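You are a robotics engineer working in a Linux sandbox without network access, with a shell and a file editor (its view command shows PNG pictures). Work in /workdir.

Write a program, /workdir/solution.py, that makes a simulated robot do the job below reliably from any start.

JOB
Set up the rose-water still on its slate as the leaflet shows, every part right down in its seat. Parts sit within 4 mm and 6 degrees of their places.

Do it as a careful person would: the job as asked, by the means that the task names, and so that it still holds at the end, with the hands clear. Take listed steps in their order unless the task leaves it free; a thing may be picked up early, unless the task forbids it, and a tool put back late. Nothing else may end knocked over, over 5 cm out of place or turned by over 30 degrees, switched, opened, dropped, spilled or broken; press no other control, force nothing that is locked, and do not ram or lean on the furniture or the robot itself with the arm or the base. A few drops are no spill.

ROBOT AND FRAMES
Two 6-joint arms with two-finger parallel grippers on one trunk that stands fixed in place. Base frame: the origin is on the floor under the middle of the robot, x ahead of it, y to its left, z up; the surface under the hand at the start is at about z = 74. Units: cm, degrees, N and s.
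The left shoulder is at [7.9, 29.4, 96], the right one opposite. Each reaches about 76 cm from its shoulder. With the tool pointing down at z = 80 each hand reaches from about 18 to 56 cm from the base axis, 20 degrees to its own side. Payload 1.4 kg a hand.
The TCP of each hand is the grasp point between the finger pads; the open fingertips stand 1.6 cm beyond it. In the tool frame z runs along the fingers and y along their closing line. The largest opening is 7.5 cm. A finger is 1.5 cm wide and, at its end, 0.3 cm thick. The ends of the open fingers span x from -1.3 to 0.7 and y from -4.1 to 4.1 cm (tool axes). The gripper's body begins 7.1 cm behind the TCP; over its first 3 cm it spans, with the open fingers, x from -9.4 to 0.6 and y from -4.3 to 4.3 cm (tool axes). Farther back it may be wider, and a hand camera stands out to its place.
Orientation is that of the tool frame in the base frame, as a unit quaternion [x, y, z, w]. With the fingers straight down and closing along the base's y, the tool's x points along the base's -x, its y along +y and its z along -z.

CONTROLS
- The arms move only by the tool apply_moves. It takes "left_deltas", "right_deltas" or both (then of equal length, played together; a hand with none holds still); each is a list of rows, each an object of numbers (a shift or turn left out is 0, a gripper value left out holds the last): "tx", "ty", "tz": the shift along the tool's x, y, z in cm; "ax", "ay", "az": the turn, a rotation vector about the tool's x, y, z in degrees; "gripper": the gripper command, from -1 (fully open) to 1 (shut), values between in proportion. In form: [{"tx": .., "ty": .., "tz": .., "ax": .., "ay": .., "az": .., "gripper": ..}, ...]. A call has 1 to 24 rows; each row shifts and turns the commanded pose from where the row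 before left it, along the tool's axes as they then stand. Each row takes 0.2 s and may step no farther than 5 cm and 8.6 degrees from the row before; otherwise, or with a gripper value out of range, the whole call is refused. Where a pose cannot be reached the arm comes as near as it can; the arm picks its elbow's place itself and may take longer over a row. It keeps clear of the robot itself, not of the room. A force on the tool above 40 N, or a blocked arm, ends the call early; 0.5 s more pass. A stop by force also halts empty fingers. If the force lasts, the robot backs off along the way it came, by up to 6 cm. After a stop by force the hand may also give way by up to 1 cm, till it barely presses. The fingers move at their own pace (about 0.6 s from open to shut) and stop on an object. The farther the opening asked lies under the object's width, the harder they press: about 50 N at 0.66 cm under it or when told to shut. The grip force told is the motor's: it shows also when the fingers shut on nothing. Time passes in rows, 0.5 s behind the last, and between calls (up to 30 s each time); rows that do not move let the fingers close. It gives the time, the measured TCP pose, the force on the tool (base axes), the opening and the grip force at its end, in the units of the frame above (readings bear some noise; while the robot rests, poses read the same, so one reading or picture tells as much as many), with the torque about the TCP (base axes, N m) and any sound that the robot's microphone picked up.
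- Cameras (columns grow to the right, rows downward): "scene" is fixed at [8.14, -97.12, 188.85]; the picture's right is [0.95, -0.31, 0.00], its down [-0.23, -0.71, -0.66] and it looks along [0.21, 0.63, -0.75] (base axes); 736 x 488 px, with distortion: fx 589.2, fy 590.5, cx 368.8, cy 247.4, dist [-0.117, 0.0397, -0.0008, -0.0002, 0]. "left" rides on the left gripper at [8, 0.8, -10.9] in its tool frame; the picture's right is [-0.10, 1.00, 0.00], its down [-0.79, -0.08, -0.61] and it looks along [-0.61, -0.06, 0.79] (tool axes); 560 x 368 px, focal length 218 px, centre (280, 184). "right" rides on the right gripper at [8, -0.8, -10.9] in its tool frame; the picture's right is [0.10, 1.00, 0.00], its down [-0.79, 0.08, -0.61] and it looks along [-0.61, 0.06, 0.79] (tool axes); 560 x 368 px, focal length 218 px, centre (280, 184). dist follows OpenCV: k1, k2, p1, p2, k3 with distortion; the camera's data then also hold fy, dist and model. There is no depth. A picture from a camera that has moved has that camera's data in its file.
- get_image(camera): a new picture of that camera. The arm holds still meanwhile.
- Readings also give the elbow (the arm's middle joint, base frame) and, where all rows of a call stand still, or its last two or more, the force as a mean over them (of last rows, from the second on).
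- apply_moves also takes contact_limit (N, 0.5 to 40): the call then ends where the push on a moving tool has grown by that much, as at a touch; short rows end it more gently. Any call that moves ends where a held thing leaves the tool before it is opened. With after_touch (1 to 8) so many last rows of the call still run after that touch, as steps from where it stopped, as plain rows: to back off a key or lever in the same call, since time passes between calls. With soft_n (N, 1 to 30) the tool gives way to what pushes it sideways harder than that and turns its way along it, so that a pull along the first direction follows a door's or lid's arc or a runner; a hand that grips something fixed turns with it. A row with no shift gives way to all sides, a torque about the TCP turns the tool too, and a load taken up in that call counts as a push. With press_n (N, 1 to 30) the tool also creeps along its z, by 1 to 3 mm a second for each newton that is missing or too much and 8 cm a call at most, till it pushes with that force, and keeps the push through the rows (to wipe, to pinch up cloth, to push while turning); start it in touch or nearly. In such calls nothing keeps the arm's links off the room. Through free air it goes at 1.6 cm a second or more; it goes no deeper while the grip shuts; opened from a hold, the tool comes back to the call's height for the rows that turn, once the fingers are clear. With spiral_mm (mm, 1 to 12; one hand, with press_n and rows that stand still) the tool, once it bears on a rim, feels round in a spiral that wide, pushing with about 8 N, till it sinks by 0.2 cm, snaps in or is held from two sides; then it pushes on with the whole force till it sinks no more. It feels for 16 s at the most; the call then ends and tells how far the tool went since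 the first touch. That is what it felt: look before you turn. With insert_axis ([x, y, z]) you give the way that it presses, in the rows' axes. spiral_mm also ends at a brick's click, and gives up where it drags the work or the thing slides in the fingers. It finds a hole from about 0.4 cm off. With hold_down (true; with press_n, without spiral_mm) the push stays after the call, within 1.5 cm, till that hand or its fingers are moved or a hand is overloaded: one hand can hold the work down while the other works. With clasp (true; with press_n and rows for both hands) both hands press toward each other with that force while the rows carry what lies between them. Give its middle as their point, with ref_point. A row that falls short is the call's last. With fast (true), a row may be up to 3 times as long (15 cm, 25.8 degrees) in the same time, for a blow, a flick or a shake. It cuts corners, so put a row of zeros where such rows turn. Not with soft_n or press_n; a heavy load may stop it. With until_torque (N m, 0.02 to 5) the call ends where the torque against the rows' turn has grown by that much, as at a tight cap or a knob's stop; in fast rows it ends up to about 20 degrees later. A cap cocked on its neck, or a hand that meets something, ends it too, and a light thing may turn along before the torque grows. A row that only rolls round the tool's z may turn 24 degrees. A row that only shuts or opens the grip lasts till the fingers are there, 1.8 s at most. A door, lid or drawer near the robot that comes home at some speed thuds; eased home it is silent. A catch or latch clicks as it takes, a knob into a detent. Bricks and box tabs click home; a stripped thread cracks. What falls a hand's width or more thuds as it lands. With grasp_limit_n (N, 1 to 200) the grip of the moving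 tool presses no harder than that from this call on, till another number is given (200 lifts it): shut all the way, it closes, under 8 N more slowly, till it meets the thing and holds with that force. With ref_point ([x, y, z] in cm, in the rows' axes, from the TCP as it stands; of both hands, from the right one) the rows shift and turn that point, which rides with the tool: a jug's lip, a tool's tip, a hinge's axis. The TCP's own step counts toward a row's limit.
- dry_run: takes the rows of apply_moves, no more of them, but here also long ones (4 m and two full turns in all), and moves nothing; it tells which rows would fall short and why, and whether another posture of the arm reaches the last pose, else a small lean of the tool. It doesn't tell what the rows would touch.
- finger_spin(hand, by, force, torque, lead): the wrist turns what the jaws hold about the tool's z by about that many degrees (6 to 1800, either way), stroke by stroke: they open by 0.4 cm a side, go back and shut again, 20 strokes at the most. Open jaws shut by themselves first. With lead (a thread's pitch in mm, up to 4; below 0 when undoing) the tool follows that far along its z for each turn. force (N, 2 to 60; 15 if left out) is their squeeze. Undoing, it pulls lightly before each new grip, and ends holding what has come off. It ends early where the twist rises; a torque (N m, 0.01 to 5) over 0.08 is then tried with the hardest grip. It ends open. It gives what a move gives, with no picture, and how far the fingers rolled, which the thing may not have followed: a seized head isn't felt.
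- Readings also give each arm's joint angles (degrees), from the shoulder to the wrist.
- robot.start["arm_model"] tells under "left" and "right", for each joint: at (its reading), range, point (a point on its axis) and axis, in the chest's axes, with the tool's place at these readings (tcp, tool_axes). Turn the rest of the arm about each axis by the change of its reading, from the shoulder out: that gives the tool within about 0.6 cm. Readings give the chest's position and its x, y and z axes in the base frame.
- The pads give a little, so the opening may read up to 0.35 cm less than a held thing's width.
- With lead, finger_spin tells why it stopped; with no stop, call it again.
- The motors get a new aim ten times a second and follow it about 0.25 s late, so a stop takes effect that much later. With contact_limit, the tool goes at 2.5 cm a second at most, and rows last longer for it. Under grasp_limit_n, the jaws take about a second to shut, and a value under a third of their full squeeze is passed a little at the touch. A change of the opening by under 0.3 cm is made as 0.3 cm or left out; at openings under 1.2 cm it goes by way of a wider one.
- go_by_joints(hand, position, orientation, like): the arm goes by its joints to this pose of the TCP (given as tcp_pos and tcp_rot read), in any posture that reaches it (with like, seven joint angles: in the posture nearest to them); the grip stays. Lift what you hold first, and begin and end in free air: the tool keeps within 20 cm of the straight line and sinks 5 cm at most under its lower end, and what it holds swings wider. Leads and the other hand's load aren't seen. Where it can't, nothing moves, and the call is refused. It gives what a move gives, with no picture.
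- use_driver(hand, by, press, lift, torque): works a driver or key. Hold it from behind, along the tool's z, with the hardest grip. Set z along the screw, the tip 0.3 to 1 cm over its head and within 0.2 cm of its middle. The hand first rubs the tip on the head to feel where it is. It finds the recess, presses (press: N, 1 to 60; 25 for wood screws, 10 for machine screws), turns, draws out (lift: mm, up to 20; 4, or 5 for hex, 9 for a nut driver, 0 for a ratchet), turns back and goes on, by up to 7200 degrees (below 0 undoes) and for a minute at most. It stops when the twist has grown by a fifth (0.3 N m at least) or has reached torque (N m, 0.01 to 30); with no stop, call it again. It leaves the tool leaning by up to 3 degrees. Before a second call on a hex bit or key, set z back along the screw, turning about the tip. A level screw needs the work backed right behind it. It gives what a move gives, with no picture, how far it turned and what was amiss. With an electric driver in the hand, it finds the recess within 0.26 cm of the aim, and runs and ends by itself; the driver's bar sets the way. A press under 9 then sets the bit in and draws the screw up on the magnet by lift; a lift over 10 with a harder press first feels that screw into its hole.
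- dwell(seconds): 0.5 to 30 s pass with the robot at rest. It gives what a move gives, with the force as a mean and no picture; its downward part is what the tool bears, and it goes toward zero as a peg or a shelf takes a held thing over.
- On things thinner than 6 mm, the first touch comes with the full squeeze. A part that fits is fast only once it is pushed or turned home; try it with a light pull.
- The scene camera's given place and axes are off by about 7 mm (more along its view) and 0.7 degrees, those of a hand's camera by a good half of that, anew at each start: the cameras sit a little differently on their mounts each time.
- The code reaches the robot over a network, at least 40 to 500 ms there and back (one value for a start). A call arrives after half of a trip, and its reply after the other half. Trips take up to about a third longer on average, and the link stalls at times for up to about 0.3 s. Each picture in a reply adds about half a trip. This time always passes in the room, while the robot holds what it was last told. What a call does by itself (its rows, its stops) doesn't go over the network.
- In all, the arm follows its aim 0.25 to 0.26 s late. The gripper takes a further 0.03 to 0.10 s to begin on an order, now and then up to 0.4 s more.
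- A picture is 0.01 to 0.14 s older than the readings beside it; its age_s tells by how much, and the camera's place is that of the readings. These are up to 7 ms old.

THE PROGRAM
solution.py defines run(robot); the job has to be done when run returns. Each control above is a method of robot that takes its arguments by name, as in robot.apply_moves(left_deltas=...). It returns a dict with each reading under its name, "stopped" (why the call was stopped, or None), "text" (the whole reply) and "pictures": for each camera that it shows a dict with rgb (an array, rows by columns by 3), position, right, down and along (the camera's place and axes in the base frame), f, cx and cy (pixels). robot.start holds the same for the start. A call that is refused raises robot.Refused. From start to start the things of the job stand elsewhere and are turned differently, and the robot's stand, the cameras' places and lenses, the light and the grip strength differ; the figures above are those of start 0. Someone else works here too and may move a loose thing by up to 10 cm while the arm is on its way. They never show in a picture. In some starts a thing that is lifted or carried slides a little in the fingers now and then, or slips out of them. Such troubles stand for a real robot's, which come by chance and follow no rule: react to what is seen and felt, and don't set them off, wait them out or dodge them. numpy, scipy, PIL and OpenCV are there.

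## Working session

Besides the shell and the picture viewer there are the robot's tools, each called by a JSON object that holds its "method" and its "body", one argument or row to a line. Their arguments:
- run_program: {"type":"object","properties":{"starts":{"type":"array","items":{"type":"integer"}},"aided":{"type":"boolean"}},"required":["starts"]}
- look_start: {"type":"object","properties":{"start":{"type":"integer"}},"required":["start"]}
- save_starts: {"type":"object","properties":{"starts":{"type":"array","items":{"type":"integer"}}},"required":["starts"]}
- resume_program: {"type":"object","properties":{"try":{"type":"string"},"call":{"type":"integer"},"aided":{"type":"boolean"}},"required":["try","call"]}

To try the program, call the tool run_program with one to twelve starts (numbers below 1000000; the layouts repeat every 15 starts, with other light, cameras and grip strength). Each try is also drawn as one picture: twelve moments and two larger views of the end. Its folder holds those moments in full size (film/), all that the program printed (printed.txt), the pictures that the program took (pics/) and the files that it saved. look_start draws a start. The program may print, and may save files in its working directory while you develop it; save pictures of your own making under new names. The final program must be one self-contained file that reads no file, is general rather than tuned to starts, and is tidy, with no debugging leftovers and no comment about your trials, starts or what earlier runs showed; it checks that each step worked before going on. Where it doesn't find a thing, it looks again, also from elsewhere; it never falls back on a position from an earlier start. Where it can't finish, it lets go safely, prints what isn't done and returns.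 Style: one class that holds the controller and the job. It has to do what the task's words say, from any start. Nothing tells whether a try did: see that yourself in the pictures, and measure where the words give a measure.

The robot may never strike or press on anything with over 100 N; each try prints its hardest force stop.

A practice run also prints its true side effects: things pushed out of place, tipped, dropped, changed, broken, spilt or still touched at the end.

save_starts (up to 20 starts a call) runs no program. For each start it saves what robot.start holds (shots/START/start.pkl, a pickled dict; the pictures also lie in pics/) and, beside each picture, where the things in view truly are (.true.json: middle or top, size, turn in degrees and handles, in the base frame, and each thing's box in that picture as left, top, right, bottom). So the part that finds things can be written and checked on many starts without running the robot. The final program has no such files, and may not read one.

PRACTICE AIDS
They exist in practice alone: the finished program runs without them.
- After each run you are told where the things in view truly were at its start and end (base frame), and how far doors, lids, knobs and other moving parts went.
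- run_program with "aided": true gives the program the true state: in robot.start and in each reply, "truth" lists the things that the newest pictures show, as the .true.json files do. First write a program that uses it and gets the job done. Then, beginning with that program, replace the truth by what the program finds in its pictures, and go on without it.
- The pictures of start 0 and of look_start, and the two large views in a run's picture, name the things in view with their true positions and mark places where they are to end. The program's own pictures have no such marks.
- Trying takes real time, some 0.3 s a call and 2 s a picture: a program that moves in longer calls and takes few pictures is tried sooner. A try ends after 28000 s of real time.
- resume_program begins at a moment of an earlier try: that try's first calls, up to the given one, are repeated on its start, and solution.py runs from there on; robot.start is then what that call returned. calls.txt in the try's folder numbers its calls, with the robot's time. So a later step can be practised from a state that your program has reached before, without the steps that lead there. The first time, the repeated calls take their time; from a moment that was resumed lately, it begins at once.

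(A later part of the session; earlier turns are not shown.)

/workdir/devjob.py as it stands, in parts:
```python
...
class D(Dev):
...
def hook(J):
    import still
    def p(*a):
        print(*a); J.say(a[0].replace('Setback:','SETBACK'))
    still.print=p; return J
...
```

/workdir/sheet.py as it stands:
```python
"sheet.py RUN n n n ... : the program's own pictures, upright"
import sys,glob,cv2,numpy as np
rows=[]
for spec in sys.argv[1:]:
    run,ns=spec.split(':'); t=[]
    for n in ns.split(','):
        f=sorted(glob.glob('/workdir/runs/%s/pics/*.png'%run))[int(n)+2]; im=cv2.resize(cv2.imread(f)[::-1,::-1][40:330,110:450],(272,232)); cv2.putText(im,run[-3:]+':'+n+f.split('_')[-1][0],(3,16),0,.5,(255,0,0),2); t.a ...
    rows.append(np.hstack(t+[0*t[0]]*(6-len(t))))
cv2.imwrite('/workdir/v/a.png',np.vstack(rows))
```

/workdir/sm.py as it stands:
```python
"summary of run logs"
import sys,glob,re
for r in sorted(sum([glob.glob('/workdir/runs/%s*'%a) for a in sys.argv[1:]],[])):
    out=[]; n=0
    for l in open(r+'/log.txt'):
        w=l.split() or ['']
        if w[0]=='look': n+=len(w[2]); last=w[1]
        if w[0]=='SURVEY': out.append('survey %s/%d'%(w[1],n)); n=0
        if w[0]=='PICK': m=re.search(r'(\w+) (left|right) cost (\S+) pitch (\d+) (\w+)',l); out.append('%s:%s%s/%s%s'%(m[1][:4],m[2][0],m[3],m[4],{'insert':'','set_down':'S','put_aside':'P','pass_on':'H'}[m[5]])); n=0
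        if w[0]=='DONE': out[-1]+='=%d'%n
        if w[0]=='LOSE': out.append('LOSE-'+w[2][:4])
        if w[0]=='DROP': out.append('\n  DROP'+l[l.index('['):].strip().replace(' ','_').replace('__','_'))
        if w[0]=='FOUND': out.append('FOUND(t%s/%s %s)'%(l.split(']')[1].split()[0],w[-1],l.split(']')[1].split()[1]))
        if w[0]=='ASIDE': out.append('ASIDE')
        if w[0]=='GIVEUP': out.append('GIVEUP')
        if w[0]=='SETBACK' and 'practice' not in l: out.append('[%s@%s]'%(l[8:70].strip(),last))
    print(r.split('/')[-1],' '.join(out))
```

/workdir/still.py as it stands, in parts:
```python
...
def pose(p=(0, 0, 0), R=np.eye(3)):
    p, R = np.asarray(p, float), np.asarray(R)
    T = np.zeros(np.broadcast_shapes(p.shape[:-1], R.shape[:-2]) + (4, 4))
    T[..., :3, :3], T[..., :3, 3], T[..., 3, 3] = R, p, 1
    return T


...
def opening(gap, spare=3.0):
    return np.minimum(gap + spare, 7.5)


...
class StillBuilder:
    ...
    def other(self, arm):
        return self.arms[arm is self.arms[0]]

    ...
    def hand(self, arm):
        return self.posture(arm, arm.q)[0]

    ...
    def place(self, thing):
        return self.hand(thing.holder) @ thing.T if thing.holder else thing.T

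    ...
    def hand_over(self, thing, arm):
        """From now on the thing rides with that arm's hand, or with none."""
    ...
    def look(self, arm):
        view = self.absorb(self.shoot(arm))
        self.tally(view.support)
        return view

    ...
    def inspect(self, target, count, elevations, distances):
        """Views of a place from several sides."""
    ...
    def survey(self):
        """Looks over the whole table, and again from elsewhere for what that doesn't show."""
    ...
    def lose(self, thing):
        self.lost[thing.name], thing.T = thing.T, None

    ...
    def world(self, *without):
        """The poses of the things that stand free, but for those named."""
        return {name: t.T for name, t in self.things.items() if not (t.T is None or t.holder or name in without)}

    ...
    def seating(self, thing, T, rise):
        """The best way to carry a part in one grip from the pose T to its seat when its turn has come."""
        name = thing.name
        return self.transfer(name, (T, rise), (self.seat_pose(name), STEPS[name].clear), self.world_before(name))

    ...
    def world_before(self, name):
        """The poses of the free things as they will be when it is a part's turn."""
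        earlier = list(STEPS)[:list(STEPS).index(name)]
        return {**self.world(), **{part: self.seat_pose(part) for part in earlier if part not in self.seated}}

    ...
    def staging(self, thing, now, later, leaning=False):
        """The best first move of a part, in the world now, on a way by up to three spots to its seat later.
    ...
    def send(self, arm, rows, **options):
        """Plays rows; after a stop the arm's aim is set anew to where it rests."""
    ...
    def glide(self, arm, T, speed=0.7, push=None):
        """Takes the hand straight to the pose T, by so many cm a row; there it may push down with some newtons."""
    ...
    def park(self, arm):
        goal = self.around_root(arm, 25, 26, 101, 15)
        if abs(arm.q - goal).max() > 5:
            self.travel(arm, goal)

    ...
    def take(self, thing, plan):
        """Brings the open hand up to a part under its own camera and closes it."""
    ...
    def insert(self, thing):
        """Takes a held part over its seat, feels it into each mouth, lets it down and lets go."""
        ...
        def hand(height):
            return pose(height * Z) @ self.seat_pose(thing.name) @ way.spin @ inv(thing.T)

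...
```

```bash
cd /workdir && python3 sm.py 058; for s in 139 129; do grep -B9 -A9 "stepped rest isn" runs/058_start$s/log.txt | cut -c1-150; echo ------; done; grep -n "PICK\|SETB\|LOSE\|FOUND\|DONE\|SET_D\|ASIDE\|RAKE\|SHOVE" runs/058_start131/log.txt | cut -c1-140 | tail -75
```

```text
058_start124 survey 192/0 ther:r7.5/59S burn:r1.4/44=13 bott:r0.4/45=12 hold:r3.6/45=12 cone:r4.5/55=12 ring:l1.8/44=13 trip:r0.4/35=12 boil:l2.6/53=13 pot:r0.8/33=12 siev:l2.1/50=12 coil:r0.2/51=16 colu:l1.6/54=12 helm:l1.3/60=13 pipe:r0.5/44=13 ther:r1.9/18=13
058_start129 survey 184/0 burn:l2.1/34=13 bott:r0.4/45=13 hold:r3.3/50=12 cone:r0.3/39=13 ring:l1.4/39=13 trip:r0.4/34=12 boil:l1.5/43=12 pot:r0.8/35=13 siev:l2.0/50=12 coil:r2.0/67=16 colu:l2.1/53=13 helm:l1.0/55=12 pipe:r0.5/48 [the right arm was stopped: stopped in row 6 (right hand): the@172] LOSE-pipe FOUND(t99/98 0.62) pipe:l2.1/36P [the stepped rest isn't where it was.@180] LOSE-rest FOUND(t0/0 0.71) pipe:r7.6/54H=17 ther:l5.3/59=12
058_start130 survey 187/0 ther:r3.6/50S burn:l1.2/39=12 bott:r0.5/30=12 hold:r3.3/52=13 cone:r1.1/29=12 ring:l0.8/34=12 trip:r0.3/35=13 boil:l1.4/43=12 pot:r0.6/29=12 siev:l3.4/55=13 coil:r1.2/51=16 colu:l1.9/53=12 helm:l0.9/44=13 pipe:r0.2/40=12 ther:r1.8/19=13
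058_start131 survey 174/0 burn:l0.9/44 [the left arm was stopped: stopped in row 5 (left hand): the he@18] LOSE-burn FOUND(t0/0 0.63) burn:l1.0/35=12 bott:r0.6/45=12 hold:l3.2/55=13 cone:r0.8/49=12 ring:l0.7/34=12 trip:r0.6/39=12 boil:l1.4/34=12 pot:r1.0/39=12 siev:l1.5/40=13 coil:r1.2/60=16 colu:l3.8/68=13 helm:l0.7/35=12 pipe:l0.5/41=13 ther:r3.0/55S [the dial thermometer isn't where it was.@187] LOSE-ther FOUND(t179/180 0.50) pipe:r1.8/76 LOSE-ther FOUND(t179/180 0.47) LOSE-ther FOUND(t179/180 0.51) LOSE-ther FOUND(t179/180 0.52) [the copper helmet seems to have left its seat.@222] [the copper helmet seems to have left its seat.@227] ASIDE LOSE-pipe FOUND(t95/95 0.68) LOSE-helm FOUND(t0/0 0.66) helm:r9.4/72P ASIDE helm:r2.0/23 [the copper helmet isn't where it was.@259] LOSE-helm FOUND(t125/124 0.58) helm:r3.8/36 [the copper helmet isn't where it was.@275] LOSE-helm FOUND(t120/119 0.62) LOSE-rest FOUND(t0/0 0.74) helm:l8.5/45S helm:l1.5/39 [the petal column seems to have left its seat.@302] ASIDE helm:l0.7/40 [the petal column seems to have left its seat.@313] ASIDE LOSE-colu FOUND(t90/91 0.57) colu:l7.9/43S colu:l1.5/31=13 helm:l0.7/40=12 pipe:r4.4/10=16 ther:r5.5/49S LOSE-ther FOUND(t91/92 0.56) ther:r5.6/23=17
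058_start132 survey 165/0 burn:l1.1/34=12 bott:r0.7/45=13 hold:r3.3/50=12 cone:r1.2/29=12 ring:l0.5/35=13 trip:r0.5/35=12 boil:l1.7/33=13 pot:r0.8/34=20 siev:l2.1/44=13 coil:r2.3/67=16 colu:l3.6/68=13 helm:l0.8/39=12 pipe:l0.4/41 [the left arm was stopped: stopped in row 7 (left hand): the he@178] LOSE-pipe FOUND(t94/95 0.67) pipe:r4.0/42H=22 ther:l0.7/49=12
058_start139 survey 192/0 ther:r8.0/60S burn:r1.4/44 [the stepped rest isn't where it was.@22] LOSE-rest FOUND(t0/0 0.67) burn:r1.4/44=12 bott:r0.4/44=13 hold:r3.8/46=12 cone:r4.4/54=13 ring:l1.9/44=13 trip:r0.4/35=13 boil:l2.7/53=13 pot:r0.8/33=12 siev:l2.1/50=13 coil:r0.2/52=16 colu:l1.6/54=13 helm:l1.3/60=12 pipe:r0.5/44=12 ther:r2.0/19=13
  glide err [0.05 0.07 0.08] 0.3 
  glide err [-0.09  0.12 -0.14] 0.6 
 look 20 r 0.57/39  true c[41.6, -63.8, 75.0] foot 72.5 tilt 52
PICK spirit burner right cost 1.4 pitch 44 insert t=126
 look 21 r 0.62/97  true c[37.7, 3.2, 75.6] foot 74.0 tilt 0
  glide err [ 0.11 -0.06  0.02] 0.2 
 look 22 r 0.58/100  true c[37.7, 3.2, 75.6] foot 74.0 tilt 0 step:0.12/61
  WITHDRAW width 7.5 gap 5.4
  glide err [0.09 0.16 0.26] 0.6 
SETBACK the stepped rest isn't where it was.
LOSE stepped rest [ 40.18 -18.27  74.01] [39.5, -18.3, 77.4]
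 look 23 r  
 look 24 r  
 look 25 r  
 look 26 r  
SEARCH ['step'] step[ 40.1 -18.3  77.4] t0 0.82/0.67
FOUND stepped rest [ 40.14 -18.29  77.41] 0 0.67 true [39.5, -18.3, 77.4] 0
PICK spirit burner right cost 1.4 pitch 44 insert t=180
 look 27 r 0.63/111  true c[37.7, 3.2, 75.6] foot 74.0 tilt 0
------
 look 177 l  
 look 178 l   step:0.32/84
 look 179 l  
SEARCH ['pipe'] pipe[50.8  3.  75.8] t99 0.71/0.62 pipe[44.  -2.2 74.5] t94 0.50/0.46 pipe[49.7  7.5 82.6] t101 0.34/0.24 pipe[39.5  6.6 75.1] t93 0.3
FOUND vapour pipe [50.84  3.03 75.78] 99 0.62 true [51.4, 2.6, 75.8] 98
PICK vapour pipe left cost 2.1 pitch 36 put_aside t=990
 look 180 l 0.64/114  true c[51.4, 2.6, 75.8] foot 73.7 tilt 98 step:0.18/67
  WITHDRAW width 5.02 gap 1.9746782779693604
  glide err [-0.08  0.12 -0.15] 0.2 
SETBACK the stepped rest isn't where it was.
LOSE stepped rest [43.46 -0.83 74.03] [43.9, -1.3, 77.4]
 look 181 r  
 look 182 r  
 look 183 r  
 look 184 l  
SEARCH ['step'] step[43.2 -1.  77.4] t0 0.87/0.71 step[44.8 -5.  77.4] t0 0.58/0.46
FOUND stepped rest [43.17 -0.98 77.42] 0 0.71 true [43.9, -1.3, 77.4] 0
PICK vapour pipe right cost 7.6 pitch 54 pass_on t=1074
 look 185 r 0.68/140  true c[51.4, 2.6, 75.8] foot 73.7 tilt 98
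------
157:PICK copper boiler left cost 1.4 pitch 34 insert t=443
178:DONE copper boiler off [-0.02 -0.1   0.02] tilt 0.9
179:PICK cooler pot right cost 1.0 pitch 39 insert t=498
201:DONE cooler pot off [ 0.02 -0.11  0.02] tilt 1.1
202:PICK petal sieve left cost 1.5 pitch 40 insert t=549
226:DONE petal sieve off [-0.    0.03  0.03] tilt 0.5
227:PICK cooling coil right cost 1.2 pitch 60 insert t=601
255:DONE cooling coil off [-0.11  0.11  0.1 ] tilt 0.8
256:PICK petal column left cost 3.8 pitch 68 insert t=662
280:DONE petal column off [ 0.   -0.02 -0.02] tilt 0.4
281:PICK copper helmet left cost 0.7 pitch 35 insert t=713
302:DONE copper helmet off [-0.05 -0.05  0.06] tilt 0.9
303:PICK vapour pipe left cost 0.5 pitch 41 insert t=758
329:DONE vapour pipe off [0.02 0.01 0.06] tilt 0.2
330:PICK dial thermometer right cost 3.0 pitch 55 set_down t=812
334:SETBACK the dial thermometer isn't where it was.
335:LOSE dial thermometer [ 69.28 -23.64  73.99] [77.5, -18.1, 75.6]
341:FOUND dial thermometer [ 77.7  -18.26  75.41] 179 0.50 true [77.5, -18.1, 75.6] 180
342:PICK vapour pipe right cost 1.8 pitch 76 insert t=879
351:RAKE dial thermometer [ 77.7  -18.26  75.41] draw 12 total -2.3
361:LOSE dial thermometer [ 71.2  -23.7   77.02] [76.5, -20.2, 75.6]
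367:FOUND dial thermometer [ 76.58 -20.39  75.52] 179 0.47 true [76.5, -20.2, 75.6] 180
368:RAKE dial thermometer [ 76.58 -20.39  75.52] draw 8 total -2.1
378:LOSE dial thermometer [ 70.97 -21.48  77.1 ] [73.5, -19.9, 75.6]
385:FOUND dial thermometer [ 73.67 -20.08  75.43] 179 0.51 true [73.5, -19.9, 75.6] 180
386:RAKE dial thermometer [ 73.67 -20.08  75.43] draw 6 total 0.1
396:LOSE dial thermometer [ 69.85 -21.84  77.04] [71.2, -21.9, 75.6]
403:FOUND dial thermometer [ 71.36 -22.07  75.43] 179 0.52 true [71.2, -21.9, 75.6] 180
413:SETBACK the copper helmet seems to have left its seat.
423:SETBACK the copper helmet seems to have left its seat.
426:ASIDE vapour pipe 0
427:SET_DOWN vapour pipe [ 48.3  -35.01  78.25] [-0.06 -0.99 -0.14] False
432:LOSE vapour pipe [ 48.33 -35.22  78.25] [47.2, -39.6, 81.1]
437:FOUND vapour pipe [ 48.13 -40.19  74.82] 95 0.68 true [48.1, -40.0, 74.9] 95
438:LOSE copper helmet [54.86 17.33 95.84] [69.1, 5.2, 77.4]
448:FOUND copper helmet [69.17  5.06 77.5 ] 0 0.66 true [69.1, 5.2, 77.4] 0
449:PICK copper helmet right cost 9.4 pitch 72 put_aside t=1341
460:ASIDE copper helmet 0
461:SET_DOWN copper helmet [ 44.8 -16.   76.6] [0.94 0.   0.34] True
467:PICK copper helmet right cost 2.0 pitch 23 insert t=1410
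491:SETBACK the copper helmet isn't where it was.
492:LOSE copper helmet [54.97 17.3  95.76] [31.4, -9.2, 76.7]
498:FOUND copper helmet [31.57 -9.26 76.91] 125 0.58 true [31.4, -9.2, 76.7] 124
499:PICK copper helmet right cost 3.8 pitch 36 insert t=1491
520:SETBACK the copper helmet isn't where it was.
521:LOSE copper helmet [54.94 17.35 95.8 ] [44.8, -2.7, 76.7]
531:FOUND copper helmet [44.93 -2.81 76.71] 120 0.62 true [44.8, -2.7, 76.7] 119
532:LOSE stepped rest [34.93  4.96 74.07] [33.2, 5.3, 77.4]
538:FOUND stepped rest [33.26  5.2  77.51] 0 0.74 true [33.2, 5.3, 77.4] 0
539:PICK copper helmet left cost 8.5 pitch 45 set_down t=1664
551:SET_DOWN copper helmet [ 40.22 -13.7   76.6 ] [-0.65 -0.68  0.34] True
558:PICK copper helmet left cost 1.5 pitch 39 insert t=1709
577:SETBACK the petal column seems to have left its seat.
580:ASIDE copper helmet 0
581:SET_DOWN copper helmet [54. 36. 74.] [0. 0. 1.] True
587:PICK copper helmet left cost 0.7 pitch 40 insert t=1773
603:SETBACK the petal column seems to have left its seat.
606:ASIDE copper helmet 0
607:SET_DOWN copper helmet [54. 36. 74.] [0. 0. 1.] True
613:LOSE petal column [54.97 17.26 90.89] [72.5, 18.3, 77.0]
623:FOUND petal column [72.42 18.07 76.95] 90 0.57 true [72.5, 18.3, 77.0] 91
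624:PICK petal column left cost 7.9 pitch 43 set_down t=1874
636:SET_DOWN petal column [39.65 29.12 77.07] [ 0.12  0.99 -0.02] True
642:PICK petal column left cost 1.5 pitch 31 insert t=1946
666:DONE petal column off [ 0.02 -0.   -0.05] tilt 0.3
667:PICK copper helmet left cost 0.7 pitch 40 insert t=2001
688:DONE copper helmet off [ 0.02  0.04 -0.06] tilt 0.7
689:PICK vapour pipe right cost 4.4 pitch 10 insert t=2044
716:DONE vapour pipe off [-0.01 -0.06  0.04] tilt 0.3
717:PICK dial thermometer right cost 5.5 pitch 49 set_down t=2105
726:SET_DOWN dial thermometer [ 47.14 -27.03  76.51] [-0.72  0.64 -0.27] False
731:LOSE dial thermometer [ 47.23 -27.12  76.51] [46.2, -26.0, 80.1]
741:FOUND dial thermometer [ 45.82 -26.86  75.82] 91 0.56 true [45.7, -26.8, 75.8] 92
742:PICK dial thermometer right cost 5.6 pitch 23 insert t=2235
773:DONE dial thermometer off [-0.08  0.03 -0.02] tilt 0.5
```

```bash
cd /workdir && sed -n '330,360p;403,426p;467,492p' runs/058_start131/log.txt | cut -c1-170; python3 sheet.py 058_start131:185,186,187,188,189,190 058_start131:191,192,193,194,195,196 058_start131:197,218,219,220,221,222 058_start131:253,254,255,256,257,258
```

```text
PICK dial thermometer right cost 3.0 pitch 55 set_down t=812
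 look 187 r 0.06/30 0.04/29 0.08/28  true c[77.5, -18.1, 75.6] foot 74.0 tilt 180 ther:0.06/30 ther:0.04/29 ther:0.08/28
  WITHDRAW width 6.53 gap 3.5
  glide err [0.1  0.01 0.13] 0.3 
SETBACK the dial thermometer isn't where it was.
LOSE dial thermometer [ 69.28 -23.64  73.99] [77.5, -18.1, 75.6]
 look 188 r  
 look 189 r  
SEARCH ['ther'] ther[ 77.7 -18.3  75.4] t179 0.50/0.46 ther[ 75.2 -18.3  75.4] t0 0.40/0.26 ther[54.7 -7.1 75. ] t50 0.39/0.34 ther[55.3 -6.  77. ] t141 0.37/0.32
 look 190 r  
SEARCH ['ther'] ther[ 77.7 -18.3  75.4] t179 0.55/0.50 ther[ 75.2 -18.6  75.4] t0 0.44/0.29 ther[73.2 -9.9 75. ] t50 0.29/0.24 ther[75.2 29.4 76.1] t143 0.18/0.14
FOUND dial thermometer [ 77.7  -18.26  75.41] 179 0.50 true [77.5, -18.1, 75.6] 180
PICK vapour pipe right cost 1.8 pitch 76 insert t=879
 look 191 r 0.67/59  true c[54.7, 9.5, 101.5] foot 96.4 tilt 0
  glide err [-0.05 -0.21 -0.09] 0.3 
 look 192 r 0.64/62  true c[54.7, 9.5, 101.5] foot 96.4 tilt 0
  glide err [ 0.05 -0.08  0.01] 0.2 
 look 193 r 0.65/62  true c[54.7, 9.5, 101.5] foot 96.4 tilt 0
  glide err [ 0.15 -0.15 -0.61] 1.1 
 look 194 r 0.62/91  true c[55.3, 9.7, 103.4] foot 96.8 tilt 16 helm:0.25/44
 width 1.18 gap 1.14
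RAKE dial thermometer [ 77.7  -18.26  75.41] draw 12 total -2.3
 look 195 r 0.60/93  true c[74.0, -21.7, 88.4] foot 78.9 tilt 38
 look 196 r 0.68/34  true c[77.5, -18.1, 75.6] foot 74.0 tilt 180
  glide err [ 0.   -0.26  0.05] 0.2 
 look 197 r 0.71/32  true c[77.5, -18.1, 75.6] foot 74.0 tilt 180
  glide err [-0.22  0.28 -0.07] 0.5 
  glide err [-0.07  0.04 -0.22] 0.3 
  glide err [-0.2  0.4 -0.3] 0.5 
  glide err [-0.16  0.08 -0.42] 0.6 
 look 198 r 0.61/92  true c[65.7, -27.8, 88.3] foot 79.0 tilt 35 ther:0.04/24
FOUND dial thermometer [ 71.36 -22.07  75.43] 179 0.52 true [71.2, -21.9, 75.6] 180
RECOVER width 1.12
 look 218 r 0.62/85  true c[51.7, -15.1, 94.0] foot 84.0 tilt 54
INSERT vapour pipe
 look 219 r 0.60/83 off [0.13 0.07 3.75] tilt 0.5 true c[54.8, 9.6, 105.2] foot 100.1 tilt 1 helm:0.19/47
 look 220 l 0.74/94 off [0.21 0.08 3.6 ] tilt 0.3 true c[54.8, 9.6, 105.2] foot 100.0 tilt 1 helm:0.25/63
  glide err [ 0.07 -0.2  -0.02] 0.4 off [ 0.13 -0.2   2.88] tilt 0.0
  glide err [-0.1   0.09 -0.  ] 0.3 off [-0.12  0.08  1.97] tilt 0.3
 look 222 rl 0.61/83 0.73/102 off [-0.11  0.02  2.08] tilt 0.3 true c[54.7, 9.4, 103.5] foot 98.4 tilt 0 helm:0.25/63
  glide err [ 0.1  -0.27 -0.74] 1.2 off [ 0.14 -0.29  2.73] tilt 1.2
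SETBACK the copper helmet seems to have left its seat.
RECOVER width 1.12
 look 223 r 0.60/84 off [ 0.1  -0.1   2.92] tilt 1.2 true c[54.9, 9.3, 104.3] foot 99.2 tilt 0 helm:0.01/21
INSERT vapour pipe
 look 224 r 0.61/84 off [ 0.11 -0.04  3.45] tilt 0.2 true c[54.8, 9.3, 104.8] foot 99.7 tilt 1 helm:0.09/25
 look 225 l 0.76/94 off [ 0.2  -0.05  3.36] tilt 0.1 true c[54.8, 9.3, 104.9] foot 99.8 tilt 1 helm:0.25/63
  glide err [0.16 0.07 0.26] 0.7 off [0.21 0.08 3.17] tilt 0.5
  glide err [ 0.07 -0.03  0.28] 0.4 off [ 0.08 -0.01  2.32] tilt 0.4
 look 227 rl 0.60/84 0.76/96 off [-0.01  0.    2.45] tilt 0.3 true c[54.6, 9.4, 103.9] foot 98.7 tilt 1 helm:0.27/63
  glide err [ 0.06 -0.23 -0.15] 0.2 off [ 0.09 -0.23  3.35] tilt 0.2
SETBACK the copper helmet seems to have left its seat.
RECOVER width 1.12
 look 228 r 0.61/84 off [ 0.02 -0.05  3.54] tilt 0.3 true c[54.6, 9.4, 105.0] foot 99.8 tilt 1 helm:0.02/26
ASIDE vapour pipe 0
PICK copper helmet right cost 2.0 pitch 23 insert t=1410
 look 247 r 0.67/134  true c[48.5, -15.4, 77.7] foot 71.9 tilt 73
  glide err [-0.12  0.06  0.06] 0.2 
 look 248 r 0.63/156  true c[48.5, -15.4, 77.7] foot 71.9 tilt 73
  glide err [-0.03  0.13 -0.02] 0.6 
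 look 249 r 0.61/161  true c[48.5, -15.4, 77.7] foot 71.9 tilt 73
  glide err [-0.28 -0.09 -0.2 ] 0.6 
 look 250* r 0.63/156  true c[48.5, -15.4, 77.7] foot 71.9 tilt 73
  glide err [-0.13 -0.18 -0.07] 0.3 
  glide err [ 0.06 -0.15 -0.12] 0.6 
 look 251 r 0.62/157  true c[48.5, -15.7, 81.5] foot 75.7 tilt 73
 width 1.85 gap 1.9
INSERT copper helmet
 look 252 r 0.60/156 off [ 0.25 -0.34  3.5 ] tilt 0.4 true c[54.9, 17.3, 102.7] foot 99.2 tilt 1 colu:0.01/38
 look 253 l 0.73/27 off [ 0.31 -0.44  3.43] tilt 0.6 true c[54.9, 17.3, 102.7] foot 99.2 tilt 1
  glide err [ 0.13 -0.17 -0.22] 0.5 off [ 0.09 -0.19  2.28] tilt 0.5
  glide err [-0.02  0.06  0.02] 0.1 off [-0.03  0.06  1.62] tilt 0.2
 look 255 rl 0.61/157 0.69/27 off [-0.03  0.12  1.76] tilt 0.1 true c[54.8, 17.5, 100.8] foot 97.4 tilt 0 colu:0.03/65
  glide err [ 0.14 -0.17 -0.25] 0.3 off [ 0.15 -0.17  0.85] tilt 0.1
  glide err [-0.15 -0.1  -0.89] 1.0 off [-0.24 -0.17 -0.34] tilt 1.2
 look 257 rl 0.56/109 0.68/26 off [-0.2  -0.01 -0.25] tilt 1.1 true c[54.7, 17.4, 98.9] foot 95.4 tilt 1 colu:0.32/62
  glide err [ 0.01 -0.26 -0.44] 1.0 off [-0.12 -0.29 -0.49] tilt 1.0
  glide err [ 0.2  -0.06  0.46] 0.9 off [-0.12 -0.29 -0.49] tilt 1.0
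 look 259 rl 0.01/77 0.23/30 0.01/73 0.29/29 0.35/30 0.02/75 off [0. 0. 0.] tilt 0.1 true c[31.4, -9.2, 76.7] foot 70.6 tilt 124 helm:0.01/77 helm:0.23/30 helm:0.01/73 he
SETBACK the copper helmet isn't where it was.
LOSE copper helmet [54.97 17.3  95.76] [31.4, -9.2, 76.7]
```

View /workdir/v/a.png

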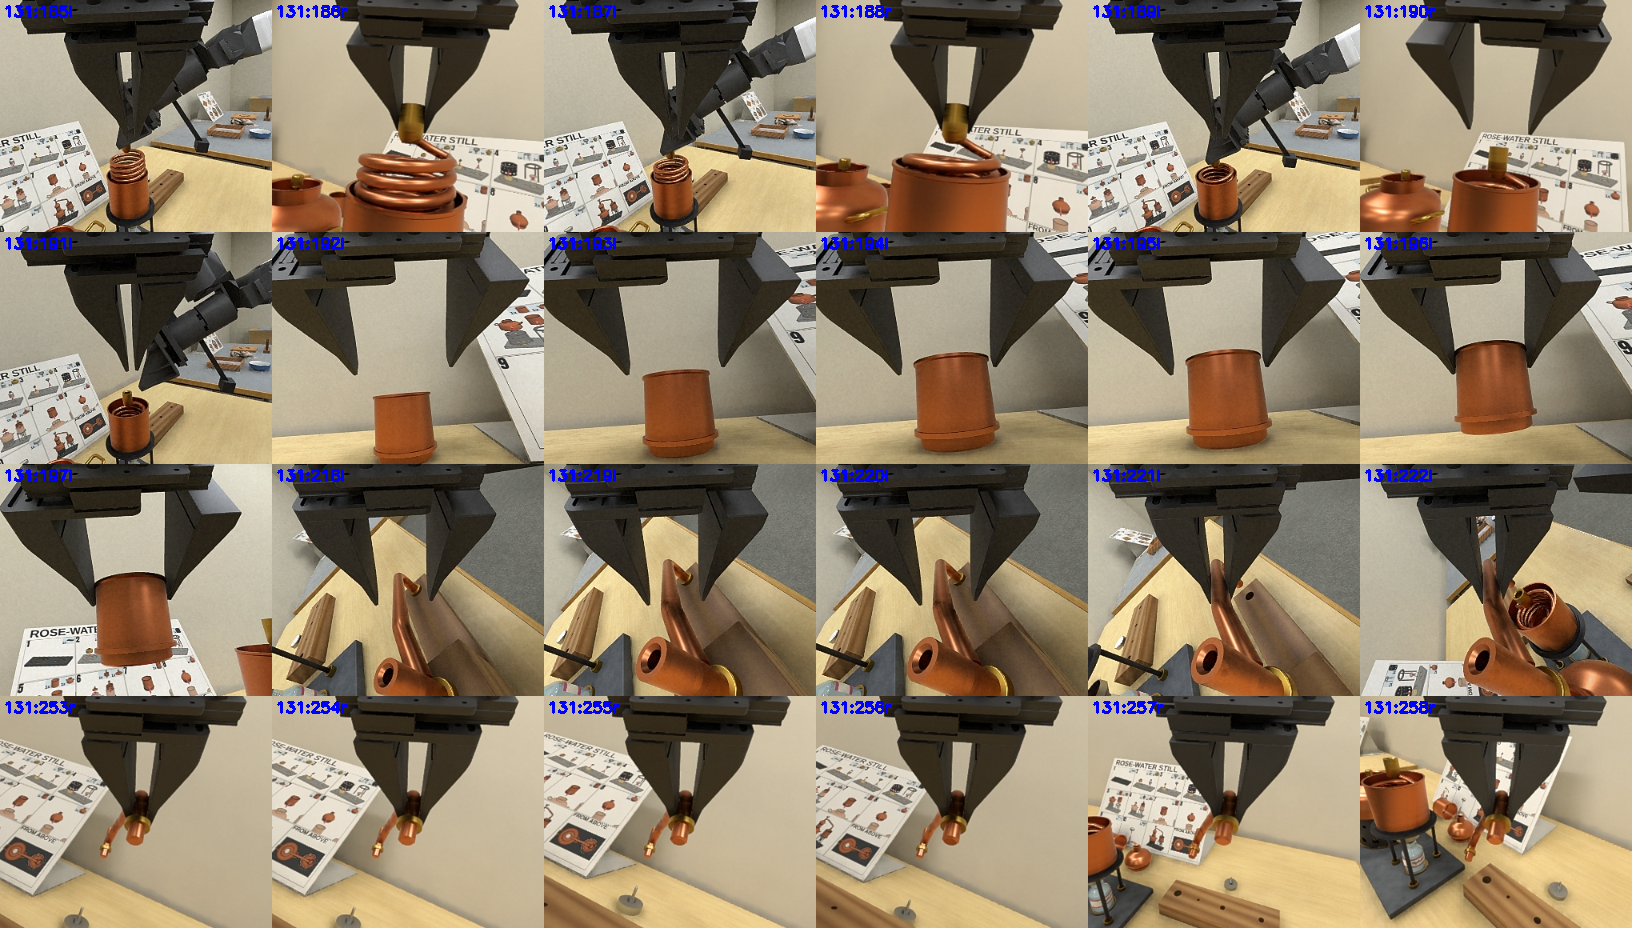

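```bash
cd /workdir && sed -n 262,464p src/i_plan.py
```

```text
            others = self.balls(stays.arm, self.joints_for(stays.arm, stays.target @ stays.grip), opening(stays.gap))
            arm, way = moves.arm, pose(-np.linspace(0, APPROACH + 1, 4)[:, None] * Z)
            q = self.joints_for(arm, moves.target @ moves.grip @ way)
            if np.isinf(strain(q).sum()) or self.gaps(arm, q, opening(moves.gap), world, others=others)[0].min() < 1.5:
                return False
        return True

    def touches(self, arm, points):
        """Some random hand poses within reach that have the fingertips at one of the points."""
        heading = np.degrees(np.arctan2(*(points[0] - arm.root)[1::-1]))
        R = tool_turn(*self.rng.uniform([heading - 50, 0, -90], [heading + 50, 75, 90], (6000, 3)).T)
        T = pose(self.rng.choice(points, len(R)), R) @ pose(-1.2 * Z)
        return T[np.isfinite(strain(self.joints_for(arm, T)))][:200]

    def pinch(self, thing, world):
        """A makeshift grip on a part as it lies, bred from random hand poses; good only for laying it elsewhere."""
        points, plans = carry(thing.T, surface(thing.body, self.rng)), []
        for arm in self.arms:
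            T = self.touches(arm, points)
            cost, gap, slope = np.full((3, len(T)), np.inf)
            for size in np.linspace(1, 0.1, 180 * bool(len(T))):
                varied = T @ twist(size * self.rng.normal(size=(len(T), 6)) * np.repeat([0.5, 0.1], 3))
                span, centre, slip = pad_contacts(carry(inv(varied), points))
                varied = varied @ pose(centre[:, None] * Y)
                risk = slip / 2 + strain(self.joints_for(arm, varied))
                risk += self.tightness(arm, varied, opening(span.round()), world, 9)
                better = risk < cost
                T[better], gap[better], slope[better], cost[better] = (v[better] for v in (varied, span, slip, risk))
                order = np.argsort(cost)[np.arange(len(T)) % (len(T) - len(T) // 60)]
                T, gap, slope, cost = T[order], gap[order], slope[order], cost[order]
            safe = slope < 52
            if safe.any():
                grips = Record(name=thing.name, T=inv(thing.T) @ T[None, safe], gap=gap[safe], cost=slope[safe])
                cost, ways = (values[0] for values in self.grip_costs(arm, grips, thing.T, self.rise(thing), world))
                plans += [Record(arm=arm, cost=cost[i], grip=grips.T[0, i], gap=grips.gap[i], way=ways[i], rough=True,
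                                 rise=self.rise(thing), finish=self.put_aside) for i in np.flatnonzero(cost < np.inf)]
        return min(plans, key=lambda plan: plan.cost, default=None)

    def clearing(self, thing, rest, most):
        """The best short shove of an empty rest after which a pinch of a part beside it costs so much at most."""
        world, others, plans = self.world(), self.world(rest.name, thing.name), []
        for way in (X, -X, Y, -Y):
            moved, along = {**world, rest.name: rest.T @ pose(SHOVE * way)}, rest.T[:3, :3] @ way
            if min(self.clearance(rest, T, others, 0) for T in (rest.T, moved[rest.name])) < 0.8:
                continue
            pinch = self.clearance(rest, moved[rest.name], {thing.name: thing.T}, 0) > -0.3 and self.pinch(thing, moved)
            face = carry(rest.T, grid([-2, 0, 2], [1.7, 2.4]) @ [np.cross(Z, way), Z] - way * (rest.body.high + 1))
            for arm in self.arms if pinch and pinch.cost < most else ():
                T = np.vstack([self.touches(arm, face) @ pose(3.9 * side * Y) for side in (1, -1) * 20])
                cost, balls = strain(self.joints_for(arm, T)), hand_balls(arm.side, 7.5)
                for shift in np.vstack([np.outer([0, 0.5, 1], SHOVE * along), np.outer([0.5, 1], APPROACH * Z)]):
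                    things = {**world, rest.name: pose(shift * [1, 1, 0]) @ rest.T}
                    cost += self.tightness(arm, pose(shift) @ T, np.full(len(T), 7.5), things)
                    T, cost = T[cost < 15], cost[cost < 15]
                    room = self.free_space(carry(pose(shift) @ T, balls[:, :3]), others, table=0) - balls[:, 3]
                    cost += 12 * np.maximum(2.4 - room.min(1), 0) ** 2
                plans += [Record(arm=arm, cost=pinch.cost + c, T=hand, way=along) for c, hand in zip(cost, T) if c < 18]
        return min(plans, key=lambda plan: plan.cost, default=None)

    def hookings(self, thing, out, world):
        """For each way of holding the pipe as a hook, its best pose for meeting a part low and square from behind."""
        pipe, points = self.things[PIPE], carry(thing.T, surface(thing.body, self.rng, 300))
        start = pose(middle(thing, thing.T) * [1, 1, 0] + TABLE * Z, np.c_[out, np.cross(Z, out), Z])
        for hook in HOOKS:
            options = []
            for beyond, height in grid(np.arange(0, 8, 0.7), [0.8, 1.4, 2.2, 3.2, 5, 7.5]):
                T = start @ pose([beyond, 0, height]) @ hook
                if all(self.clearance(pipe, pose(h * Z) @ T, world) > 0.7 for h in (0, 1.5, 3, 6)):
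                    gaps = np.array([pipe.body.distance(carry(inv(T), points + k * 0.3 * out)) for k in range(12)])
                    for k in np.flatnonzero(gaps.min(1) < 0)[:1]:
                        i = gaps[k].argmin()
                        slant, above = 1 - (gaps[k - 1, i] - gaps[k, i]) / 0.3, points[i, 2] - TABLE
                        options.append(Record(T=T, total=height / 2 + 6 * slant + 0.3 * (above + beyond)))
            yield from filter(None, [cheapest(*options)])

    def raking(self, thing):
        """The best way to hook a far part with the pipe, taken or already held, and draw it toward the robot."""
        pipe, centre, plans = self.things[PIPE], middle(thing, thing.T), []
        home = min((arm.root for arm in self.arms), key=lambda root: norm(root - centre))
        need, others = norm((centre - home)[:2]) - EASY_REACH, self.world(PIPE, thing.name)
        for swerve in (0, -15, 15, -30, 30) if need > 0 and thing is not pipe and pipe.T is not None else ():
            out = turn(Z, swerve) @ unit((centre - home) * [1, 1, 0])
            shifts = pose(-np.outer(np.arange(2, need + 6, 2), out))
            free = np.cumprod([self.clearance(thing, shift @ thing.T, others, 0) > 1 for shift in shifts]).sum()
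            for hooking in self.hookings(thing, out, self.world(PIPE)) if free > 2 else ():
                if pipe.holder:
                    way = self.delivery(pipe, hooking.T, 2 * LIFT)
                    plan = way and Record(arm=pipe.holder, grip=inv(pipe.T), gap=pipe.holder.gap, total=way.cost)
                else:
                    plan = self.transfer(PIPE, (pipe.T, self.rise(pipe)), (hooking.T, 2 * LIFT), self.world())
                if plan:
                    poses = shifts[:free] @ hooking.T
                    tight = self.tightness(plan.arm, poses @ plan.grip, np.full(free, plan.gap), others)
                    clear = np.cumprod([t < 6 and self.clearance(pipe, T, others, 0) > 1 for t, T in zip(tight, poses)])
                    plan.hook, plan.out, plan.draw = hooking.T, out, 2 * clear.sum()
                    plan.total += hooking.total + abs(swerve) / 20 - 0.7 * plan.draw
                    plans.append(plan)
        return cheapest(*[plan for plan in plans if plan.draw > 4])

    def rise(self, thing):
        """How far a part has to be lifted straight up from where it is."""
        off = (thing.T - self.seat_pose(thing.name))[:3, 3]
        return max(LIFT, STEPS[thing.name].clear - off[2]) if norm(off[:2]) < 3 else LIFT

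    def route(self, arm, goal):
        """Postures, one for each row, that take the arm to the goal clear of everything; None if there are none."""
        world, others = self.world(), self.other_balls(arm)
        nodes = [arm.q, goal]
        for T in self.posture(arm, np.array(nodes))[0]:
            inward = unit((arm.root - T[:3, 3]) * [1, 1, 0])
            shifts = grid([0, 4, 9, 16, 26], [0, 7, 15, 25])[1:] @ [Z, inward]
            nodes += list(self.joints_for(arm, pose(np.vstack([shifts, -7 * T[:3, 2], -14 * T[:3, 2]])) @ T))
            nodes += list(self.joints_for(arm, np.array([
                pose(arm.root + turn(Z, a) @ [r, 0, z], tool_turn(a, angle(T[:3, 2], -Z)))
                for a in (-35, 0, 35) for r, z in ((27, 2), (36, 16))])))
        nodes = np.array([q for i, q in enumerate(nodes) if i < 2 or np.isfinite(strain(q))])
        gaps, balls = self.gaps(arm, nodes, arm.width, world, arm.held, others)
        room = gaps.min(1)
        keep = (room > 1) | (np.arange(len(nodes)) < 2)
        nodes, marks = nodes[keep], balls[keep][:, [0, HAND_BALLS - 3, HAND_BALLS], :3]
        lengths = norm(marks[:, None] - marks, axis=-1).max(-1) + 0.1 * abs(nodes[:, None] - nodes).max(-1)
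        costs, tried = lengths * 1.4 + 3, {}
        for attempt in range(150):
            if attempt == 45:
                costs *= [[1 if (i, j) in tried else 4 for j in range(len(nodes))] for i in range(len(nodes))]
            before = dijkstra(np.where(np.isfinite(costs), costs, 0), indices=0, return_predecessors=True)[1]
            chain = [1]
            while chain[0] > 0:
                chain.insert(0, before[chain[0]])
            if chain[0] < 0:
                return None
            legs = list(zip(chain, chain[1:]))
            if all(leg in tried for leg in legs):
                return self.pace(arm, *map(np.concatenate, zip(*[tried[leg] for leg in legs])))
            for i, j in set(legs) - set(tried):
                t = np.linspace(0, 1, int(lengths[i, j] / 1.2) + 3)
                path = nodes[i] + t[:, None] * (nodes[j] - nodes[i])
                gaps, balls = self.gaps(arm, path, arm.width, world, arm.held, others)
                gap, least = gaps.min(1), np.ones(len(t))
                for end, away in ((0, t), (1, 1 - t)):
                    if end in (i, j):
                        least = np.minimum(least, room[end] - 0.15 + 0.06 * away * lengths[i, j])
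                low = (balls[..., 2] - balls[..., 3]).min(1)
                toll = 1 + 12 * np.maximum(1 - gap / 4, 0) ** 2 + 0.6 * (low < TABLE + 14) + 8 * (low < self.headroom())
                costs[i, j] = lengths[i, j] * toll.mean() + 3 if (gap >= least).all() else np.inf
                tried[i, j] = path, gap
        return None

    def wriggle(self, arm):
        """Postures, found by a random tree of short runs, by which an arm works its way out of a tight place."""
        def room(q):
            return self.gaps(arm, q, arm.width, self.world(), arm.held, self.other_balls(arm))[0].min(-1)

        paths, step = [arm.q[None]], np.array([0.8, 1, 1.4, 2.2, 2.2, 3])
        least = min(room(arm.q) - 0.05, 0.7)
        for _ in range(150):
            ends = np.array([path[-1] for path in paths]) / step
            crowd = cKDTree(ends).query_ball_point(ends, 5, return_length=True) ** -2.0
            parents = [paths[i] for i in self.rng.choice(len(paths), 40, p=crowd / crowd.sum())]
            runs = np.array([path[-1] + np.outer(range(1, 6), self.rng.uniform(-step, step)) for path in parents])
            for path, run, gaps in zip(parents, runs, np.where(np.isfinite(strain(runs)), room(runs), -1)):
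                free = np.cumprod(gaps > least).sum()
                if free:
                    paths.append(np.vstack([path, run[:free]]))
                    if gaps[free - 1] > 4:
                        return paths[-1]
        return paths[0]

    @staticmethod
    def pace(arm, path, gap):
        """Spaces postures along a path for rows: slow where room is short and toward both ends."""
        T = forward(arm, path)[0]
        shift = norm(np.diff(T[:, :3, 3], axis=0), axis=1)
        swing = np.degrees(Rotation.from_matrix((inv(T[:-1]) @ T[1:])[:, :3, :3]).magnitude())
        run = np.cumsum(np.maximum(shift, swing * 0.55))
        speed = np.clip(np.minimum(0.8 * gap[1:], 0.9 + 0.35 * np.minimum(run, run[-1] - run)), 0.8, 3.2)
        rows = np.r_[0, np.cumsum(np.diff(run, prepend=0) / speed + 1e-6)]
        at = np.linspace(0, rows[-1], int(rows[-1]) + 2)[1:]
        return np.array([np.interp(at, rows, q) for q in path.T]).T

    def viewpoints(self, arm, target, elevations, distances, others, across=None):
        """Postures from which the camera has a free look at a point, best first; best across the given direction."""
        world = self.world()
        heading, elevation, far, aside = grid(np.arange(-120, 121, 12), elevations, distances, [-25, 0, 25]).T
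        R = tool_turn(heading + aside, 90 - elevation - 15)
        rays = tool_turn(heading, 90 - elevation)[..., 2]
        eyes = target - far[:, None] * rays
        q = self.joints_for(arm, pose(eyes - R @ arm.mount[:3, 3], R))
        cost = strain(q) + far / 12 + abs(aside) / 100 + abs(elevation - elevations[0]) / 40
        if across is not None:
            cost += 3 * (unit(rays[:, :2]) @ unit(across[:2])) ** 2
        some = np.argsort(cost)[:min(np.isfinite(cost).sum(), 260)]
        q, cost = q[some], cost[some]
        if not len(q):
            return q
        gaps, balls = self.gaps(arm, q, 0.5, world, arm.held, others)
        room = np.where(balls[..., 2] > self.headroom(), gaps, 0).min(1)
        line = target + np.linspace(0.14, 1, 14)[:, None] * (eyes[some, None] - target)
        beside = {name: T for name, T in world.items() if norm(T[:2, 3] - target[:2]) > 2}
        sight = self.free_space(line, beside, others).min(1)
        cost += np.where(room > 2.5, np.maximum(5 - room, 0) / 2, np.inf) + 1.2 * np.maximum(2 - sight, 0)
        return q[np.argsort(cost)[:np.isfinite(cost).sum()]]
```

```bash
cd /workdir && cat src/d_image.py | sed -n 95,236p; cat >> sunkdev.py <<'E'
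def let_fall(J,th,h):
    p=J.staging(th,J.world(),J.world_before(DIAL)) or J.seating(th,th.T,LIFT); a=p.arm
    J.park(J.other(a)); J.take(th,p); J.hand_over(th,a); J.glide(a,pose(h*Z)@J.hand(a),.8)
    J.send(a,[{'gripper':float(1-opening(a.gap,1.5)/3.75)}]); J.robot.dwell(seconds=1.5); J.send(a,[{'gripper':1.0}])
def droptest(robot):
    J=hook(D(robot)); J.survey(); th=J.things[DIAL]; s=int(os.getcwd().split('start')[-1]); h=[3,3.5,4,4.5,5,6][s%6]
    let_fall(J,th,h); p=J.place(th)[:3,3]; J.hand_over(th,None); J.lose(th); J.truth.pop(DIAL,None); J.look(J.arms[1]); print('look',J.nshot)
    for k in range(2):
        J.inspect(np.r_[p[:2],75],1+k,[58,45,70],[30,36,44]); print(h,J.t,J.truth.get(DIAL))
E
cat > solution.py <<'E'
import sys; sys.path.insert(0,'/workdir')
from sunkdev import *
def run(robot): droptest(robot)
E
```

```text
    error = (weights * near.offsets).sum(1) / np.maximum(total, 1e-9) - shift
    return near.share * total / (total + 0.15), error, pixel_slopes(view, T, near.points, near.normals)


def scan_edges(sights, covariance, rng, tries):
    """The twist, within a covariance, that roughly lays a body's edges best on those of some pictures."""
    probes = []
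    for view, T, edges in sights:
        pixels, normals = edge_normals(view, T, edges)
        weights = crowding(pixels)
        some = rng.random(len(edges)) < weights * 420 / len(sights) / weights.sum()
        heading = np.round(np.arctan2(normals[some, 1], normals[some, 0]) * 8 / np.pi).astype(int) % 8
        probes.append((view, T, edges[some, :3], heading))
    root = np.linalg.cholesky(covariance)
    best, draws = np.zeros((1, 6)), rng.normal(size=(tries, 6))
    for blur in (3.5, 3.5, 2, 2, 2, 1, 1, 1):
        draws = np.vstack([best, draws])
        moves = twist(draws @ root.T)
        score = np.hstack([lookup(edge_maps(view, blur), project(view, carry(T @ moves, points)), heading)
                           for view, T, points, heading in probes]).mean(1) / 127
        best = draws[np.argsort(0.002 / blur * (draws ** 2).sum(1) - score)[:30]]
        scatter = np.linalg.cholesky(np.cov(best.T) + 1e-4 * np.eye(6))
        draws = best[rng.integers(len(best), size=tries // 3)] + 0.6 * rng.normal(size=(tries // 3, 6)) @ scatter.T
    return root @ best[:4].mean(0)


def polish(sights, covariance, move):
    """The best fit of a body's edges close to a twist: the twist, the length borne out and the whole length."""
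    traces = [trace(view, T @ twist(move), edges) for view, T, edges in sights]
    for blur in (1.5, 1.5, 1.2, 1, 0.8, 0.7):
        weight, error, J = map(np.concatenate, zip(*[edge_errors(view, T @ twist(move), near, blur)
                                                     for (view, T, _), near in zip(sights, traces)]))
        move = np.linalg.solve(inv(covariance) + J.T * weight @ J, J.T * weight @ (error + J @ move))
    return Record(move=move, merit=weight.sum() - move @ np.linalg.solve(covariance, move),
                  length=sum(near.share.sum() for near in traces))


def match_edges(sights, covariance, rng, tries=2500, scans=4):
    """The likeliest twist of a body for some pictures: the best fit close by, or a clearly better one farther off.

    Each sight is a view, the body's pose from its camera, and the edge points that show there.
    """
    covariance = covariance + 1e-9 * np.eye(6)
    best = polish(sights, covariance, np.zeros(6))
    for _ in range(scans):
        found = polish(sights, covariance, scan_edges(sights, covariance, rng, tries))
        best = max(best, found, key=lambda fit: fit.merit)
        if best.merit > 0.56 * best.length:
            break
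    return best.move


# Each paint's range of brightness, redness and blueness, as logarithms against the table's colour.
PAINTS = {'slate': (-1.3, -.55, -.18, 0, .15, .42), 'brass': (-1.3, .1, 0, .36, -1.3, -.25),
          'black': (-2.6, -1, -.12, .12, -.2, .35), 'copper': (-2, -.2, .3, 1.4, -.9, .05),
          'wood': (-1.3, -.4, .1, .27, -.3, .02), 'steel': (-1.1, .25, -.15, -.02, .12, .4),
          'glass': (-.55, -.05, -.22, -.07, .17, .35), 'white': (-.1, .4, -.15, -.05, .22, .42),
          'table': (-.45, .3, -.14, .05, -.1, .1)}
CELL, FIELD_CORNER, FIELD_SIZE = 0.5, np.array([22.0, -80]), (148, 320)
CELLS = np.c_[FIELD_CORNER + CELL * grid(*map(np.arange, FIELD_SIZE)), np.full(np.prod(FIELD_SIZE), TABLE)]


def tint(rgb, table):
    r, g, b = np.moveaxis(np.log((cv2.GaussianBlur(rgb.astype(np.float32), (0, 0), 0.6) + 8) / (table + 8)), 2, 0)
    return np.dstack([g, r - g, b - g]).astype(np.float16)


def paint_share(view, paint):
    """How well each pixel fits a paint."""
    low, high = np.array(PAINTS[paint], np.float32).reshape(3, 2).T
    tints = view.tint.astype(np.float32)
    off = (tints - np.clip(tints, low, high)) / np.float32([0.15, 0.04, 0.07])
    return np.exp(-0.5 * (off ** 2).sum(-1))


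def cell_pixels(view, level):
    """The homography from a level of cells to a view's pixels."""
    camera = np.array([[view.f, 0, view.middle[0]], [0, view.f, view.middle[1]], Z]) @ inv(view.T)[:3]
    return camera @ [[0, CELL, FIELD_CORNER[0]], [CELL, 0, FIELD_CORNER[1]], [0, 0, TABLE + level * CELL], Z]


def paint_volume(views, paints, levels):
    """For cells over the table, by level, how far the views agree that something with these paints is there."""
    total = np.zeros((levels, *FIELD_SIZE, 2), np.float32)
    for view in views:
        share = np.max([paint_share(view, paint) for paint in paints], axis=0)
        trust = view.open * (1 - share * view.explained) + (1 - view.open) * share * (1 - view.explained)
        layer = np.dstack([trust * (share - 0.3), trust]).astype(np.float32)
        seen = carry(inv(view.T), CELLS)
        weight = ((seen[:, 2] > 3) * 45 / np.maximum(norm(seen, axis=1), 30)).reshape(*FIELD_SIZE, 1).astype(np.float32)
        for k in range(levels):
            total[k] += weight * cv2.warpPerspective(layer, cell_pixels(view, k), FIELD_SIZE[::-1],
                                                     flags=cv2.INTER_LINEAR | cv2.WARP_INVERSE_MAP)
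    return total[..., 0] / (total[..., 1] + 0.4)


def table_top(views, axes):
    """How far each cell lies inside the rim of the table that the views show, a rectangle along the given axes."""
    bare = cv2.erode(np.uint8(paint_volume(views, ['table'], 1)[0] > 0.2), np.ones((3, 3)))
    labels, cells = cv2.connectedComponents(bare)[1].ravel(), (CELLS @ axes)[:, :2]
    top = cells[labels == np.bincount(labels)[1:].argmax() + 1]
    lanes = [[along[across // 4 == lane] for lane in np.unique(across // 4)] for along, across in (top.T, top.T[::-1])]
    low, high = ([np.median([end(lane) for lane in way]) for way in lanes] for end in (np.min, np.max))
    return np.minimum(cells - low, high - cells).min(1).clip(0)


def paint_fit(volume, body, T):
    """For each cell, how well the body at the pose T over that cell fills a volume and leaves its surround free."""
    skin = body.skin[carry(T, body.skin[:, :3])[:, 2] < (len(volume) - 1) * CELL]
    skin = skin[(np.arange(60) * 0.618 % 1 * len(skin)).astype(int)]
    inside, halo, foot = (carry(T, skin[:, :3] + out * skin[:, 3:]) for out in (-0.1, 1.2, 2.5))
    halo = np.vstack([halo, foot * [1, 1, 0]])
    halo = halo[(body.distance(carry(inv(T), halo)) > 0.9) & (halo[:, 2] > -0.5)]
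    fit, padded = 0, np.pad(volume, ((0, 0), (50, 50), (50, 50)))
    for points, weight in ((inside, 1), (halo, -0.75)):
        for i, j, k in np.round(points / CELL).astype(int) + [50, 50, 0]:
            level = padded[np.clip(k, 0, len(volume) - 1)]
            fit = fit + level[i:i + FIELD_SIZE[0], j:j + FIELD_SIZE[1]] * np.float32(weight / len(points))
    return fit


def tumble_fit(volume, body, seeds, rng):
    """Poses through some seed points, turned any way, at which a body fills a volume well, and how well."""
    skin = body.skin[(np.arange(50) * 0.618 % 1 * len(body.skin)).astype(int)]
    inside, halo = skin[:, :3] - 0.1 * skin[:, 3:], skin[:, :3] + 1.2 * skin[:, 3:]
    points = np.vstack([inside, halo[body.distance(halo) > 0.9]])

    def merit(T):
        cells = np.round((carry(T, points) - CELLS[0]) / CELL).astype(int)
        i, j, k = np.moveaxis(np.clip(cells, 0, [FIELD_SIZE[0] - 1, FIELD_SIZE[1] - 1, len(volume) - 1]), -1, 0)
        values = volume[k, i, j]
        return values[:, :50].mean(1) - 0.75 * values[:, 50:].mean(1) - (cells[:, :50, 2] < 0).mean(1)

    R = Rotation.from_quat(rng.normal(size=(20000, 4))).as_matrix()
    T = pose(rng.choice(seeds, len(R)), R) @ pose(-rng.choice(inside, len(R)))
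    T = T[np.argsort(-merit(T))[:400]]
    for size in np.linspace(1, 0.15, 50):
        varied = T @ twist(size * rng.normal(size=(len(T), 6)) * np.repeat([0.5, 0.5 / body.radius], 3), body.centre)
        T = np.where((merit(varied) > merit(T))[:, None, None], varied, T)
    return T, merit(T)
```

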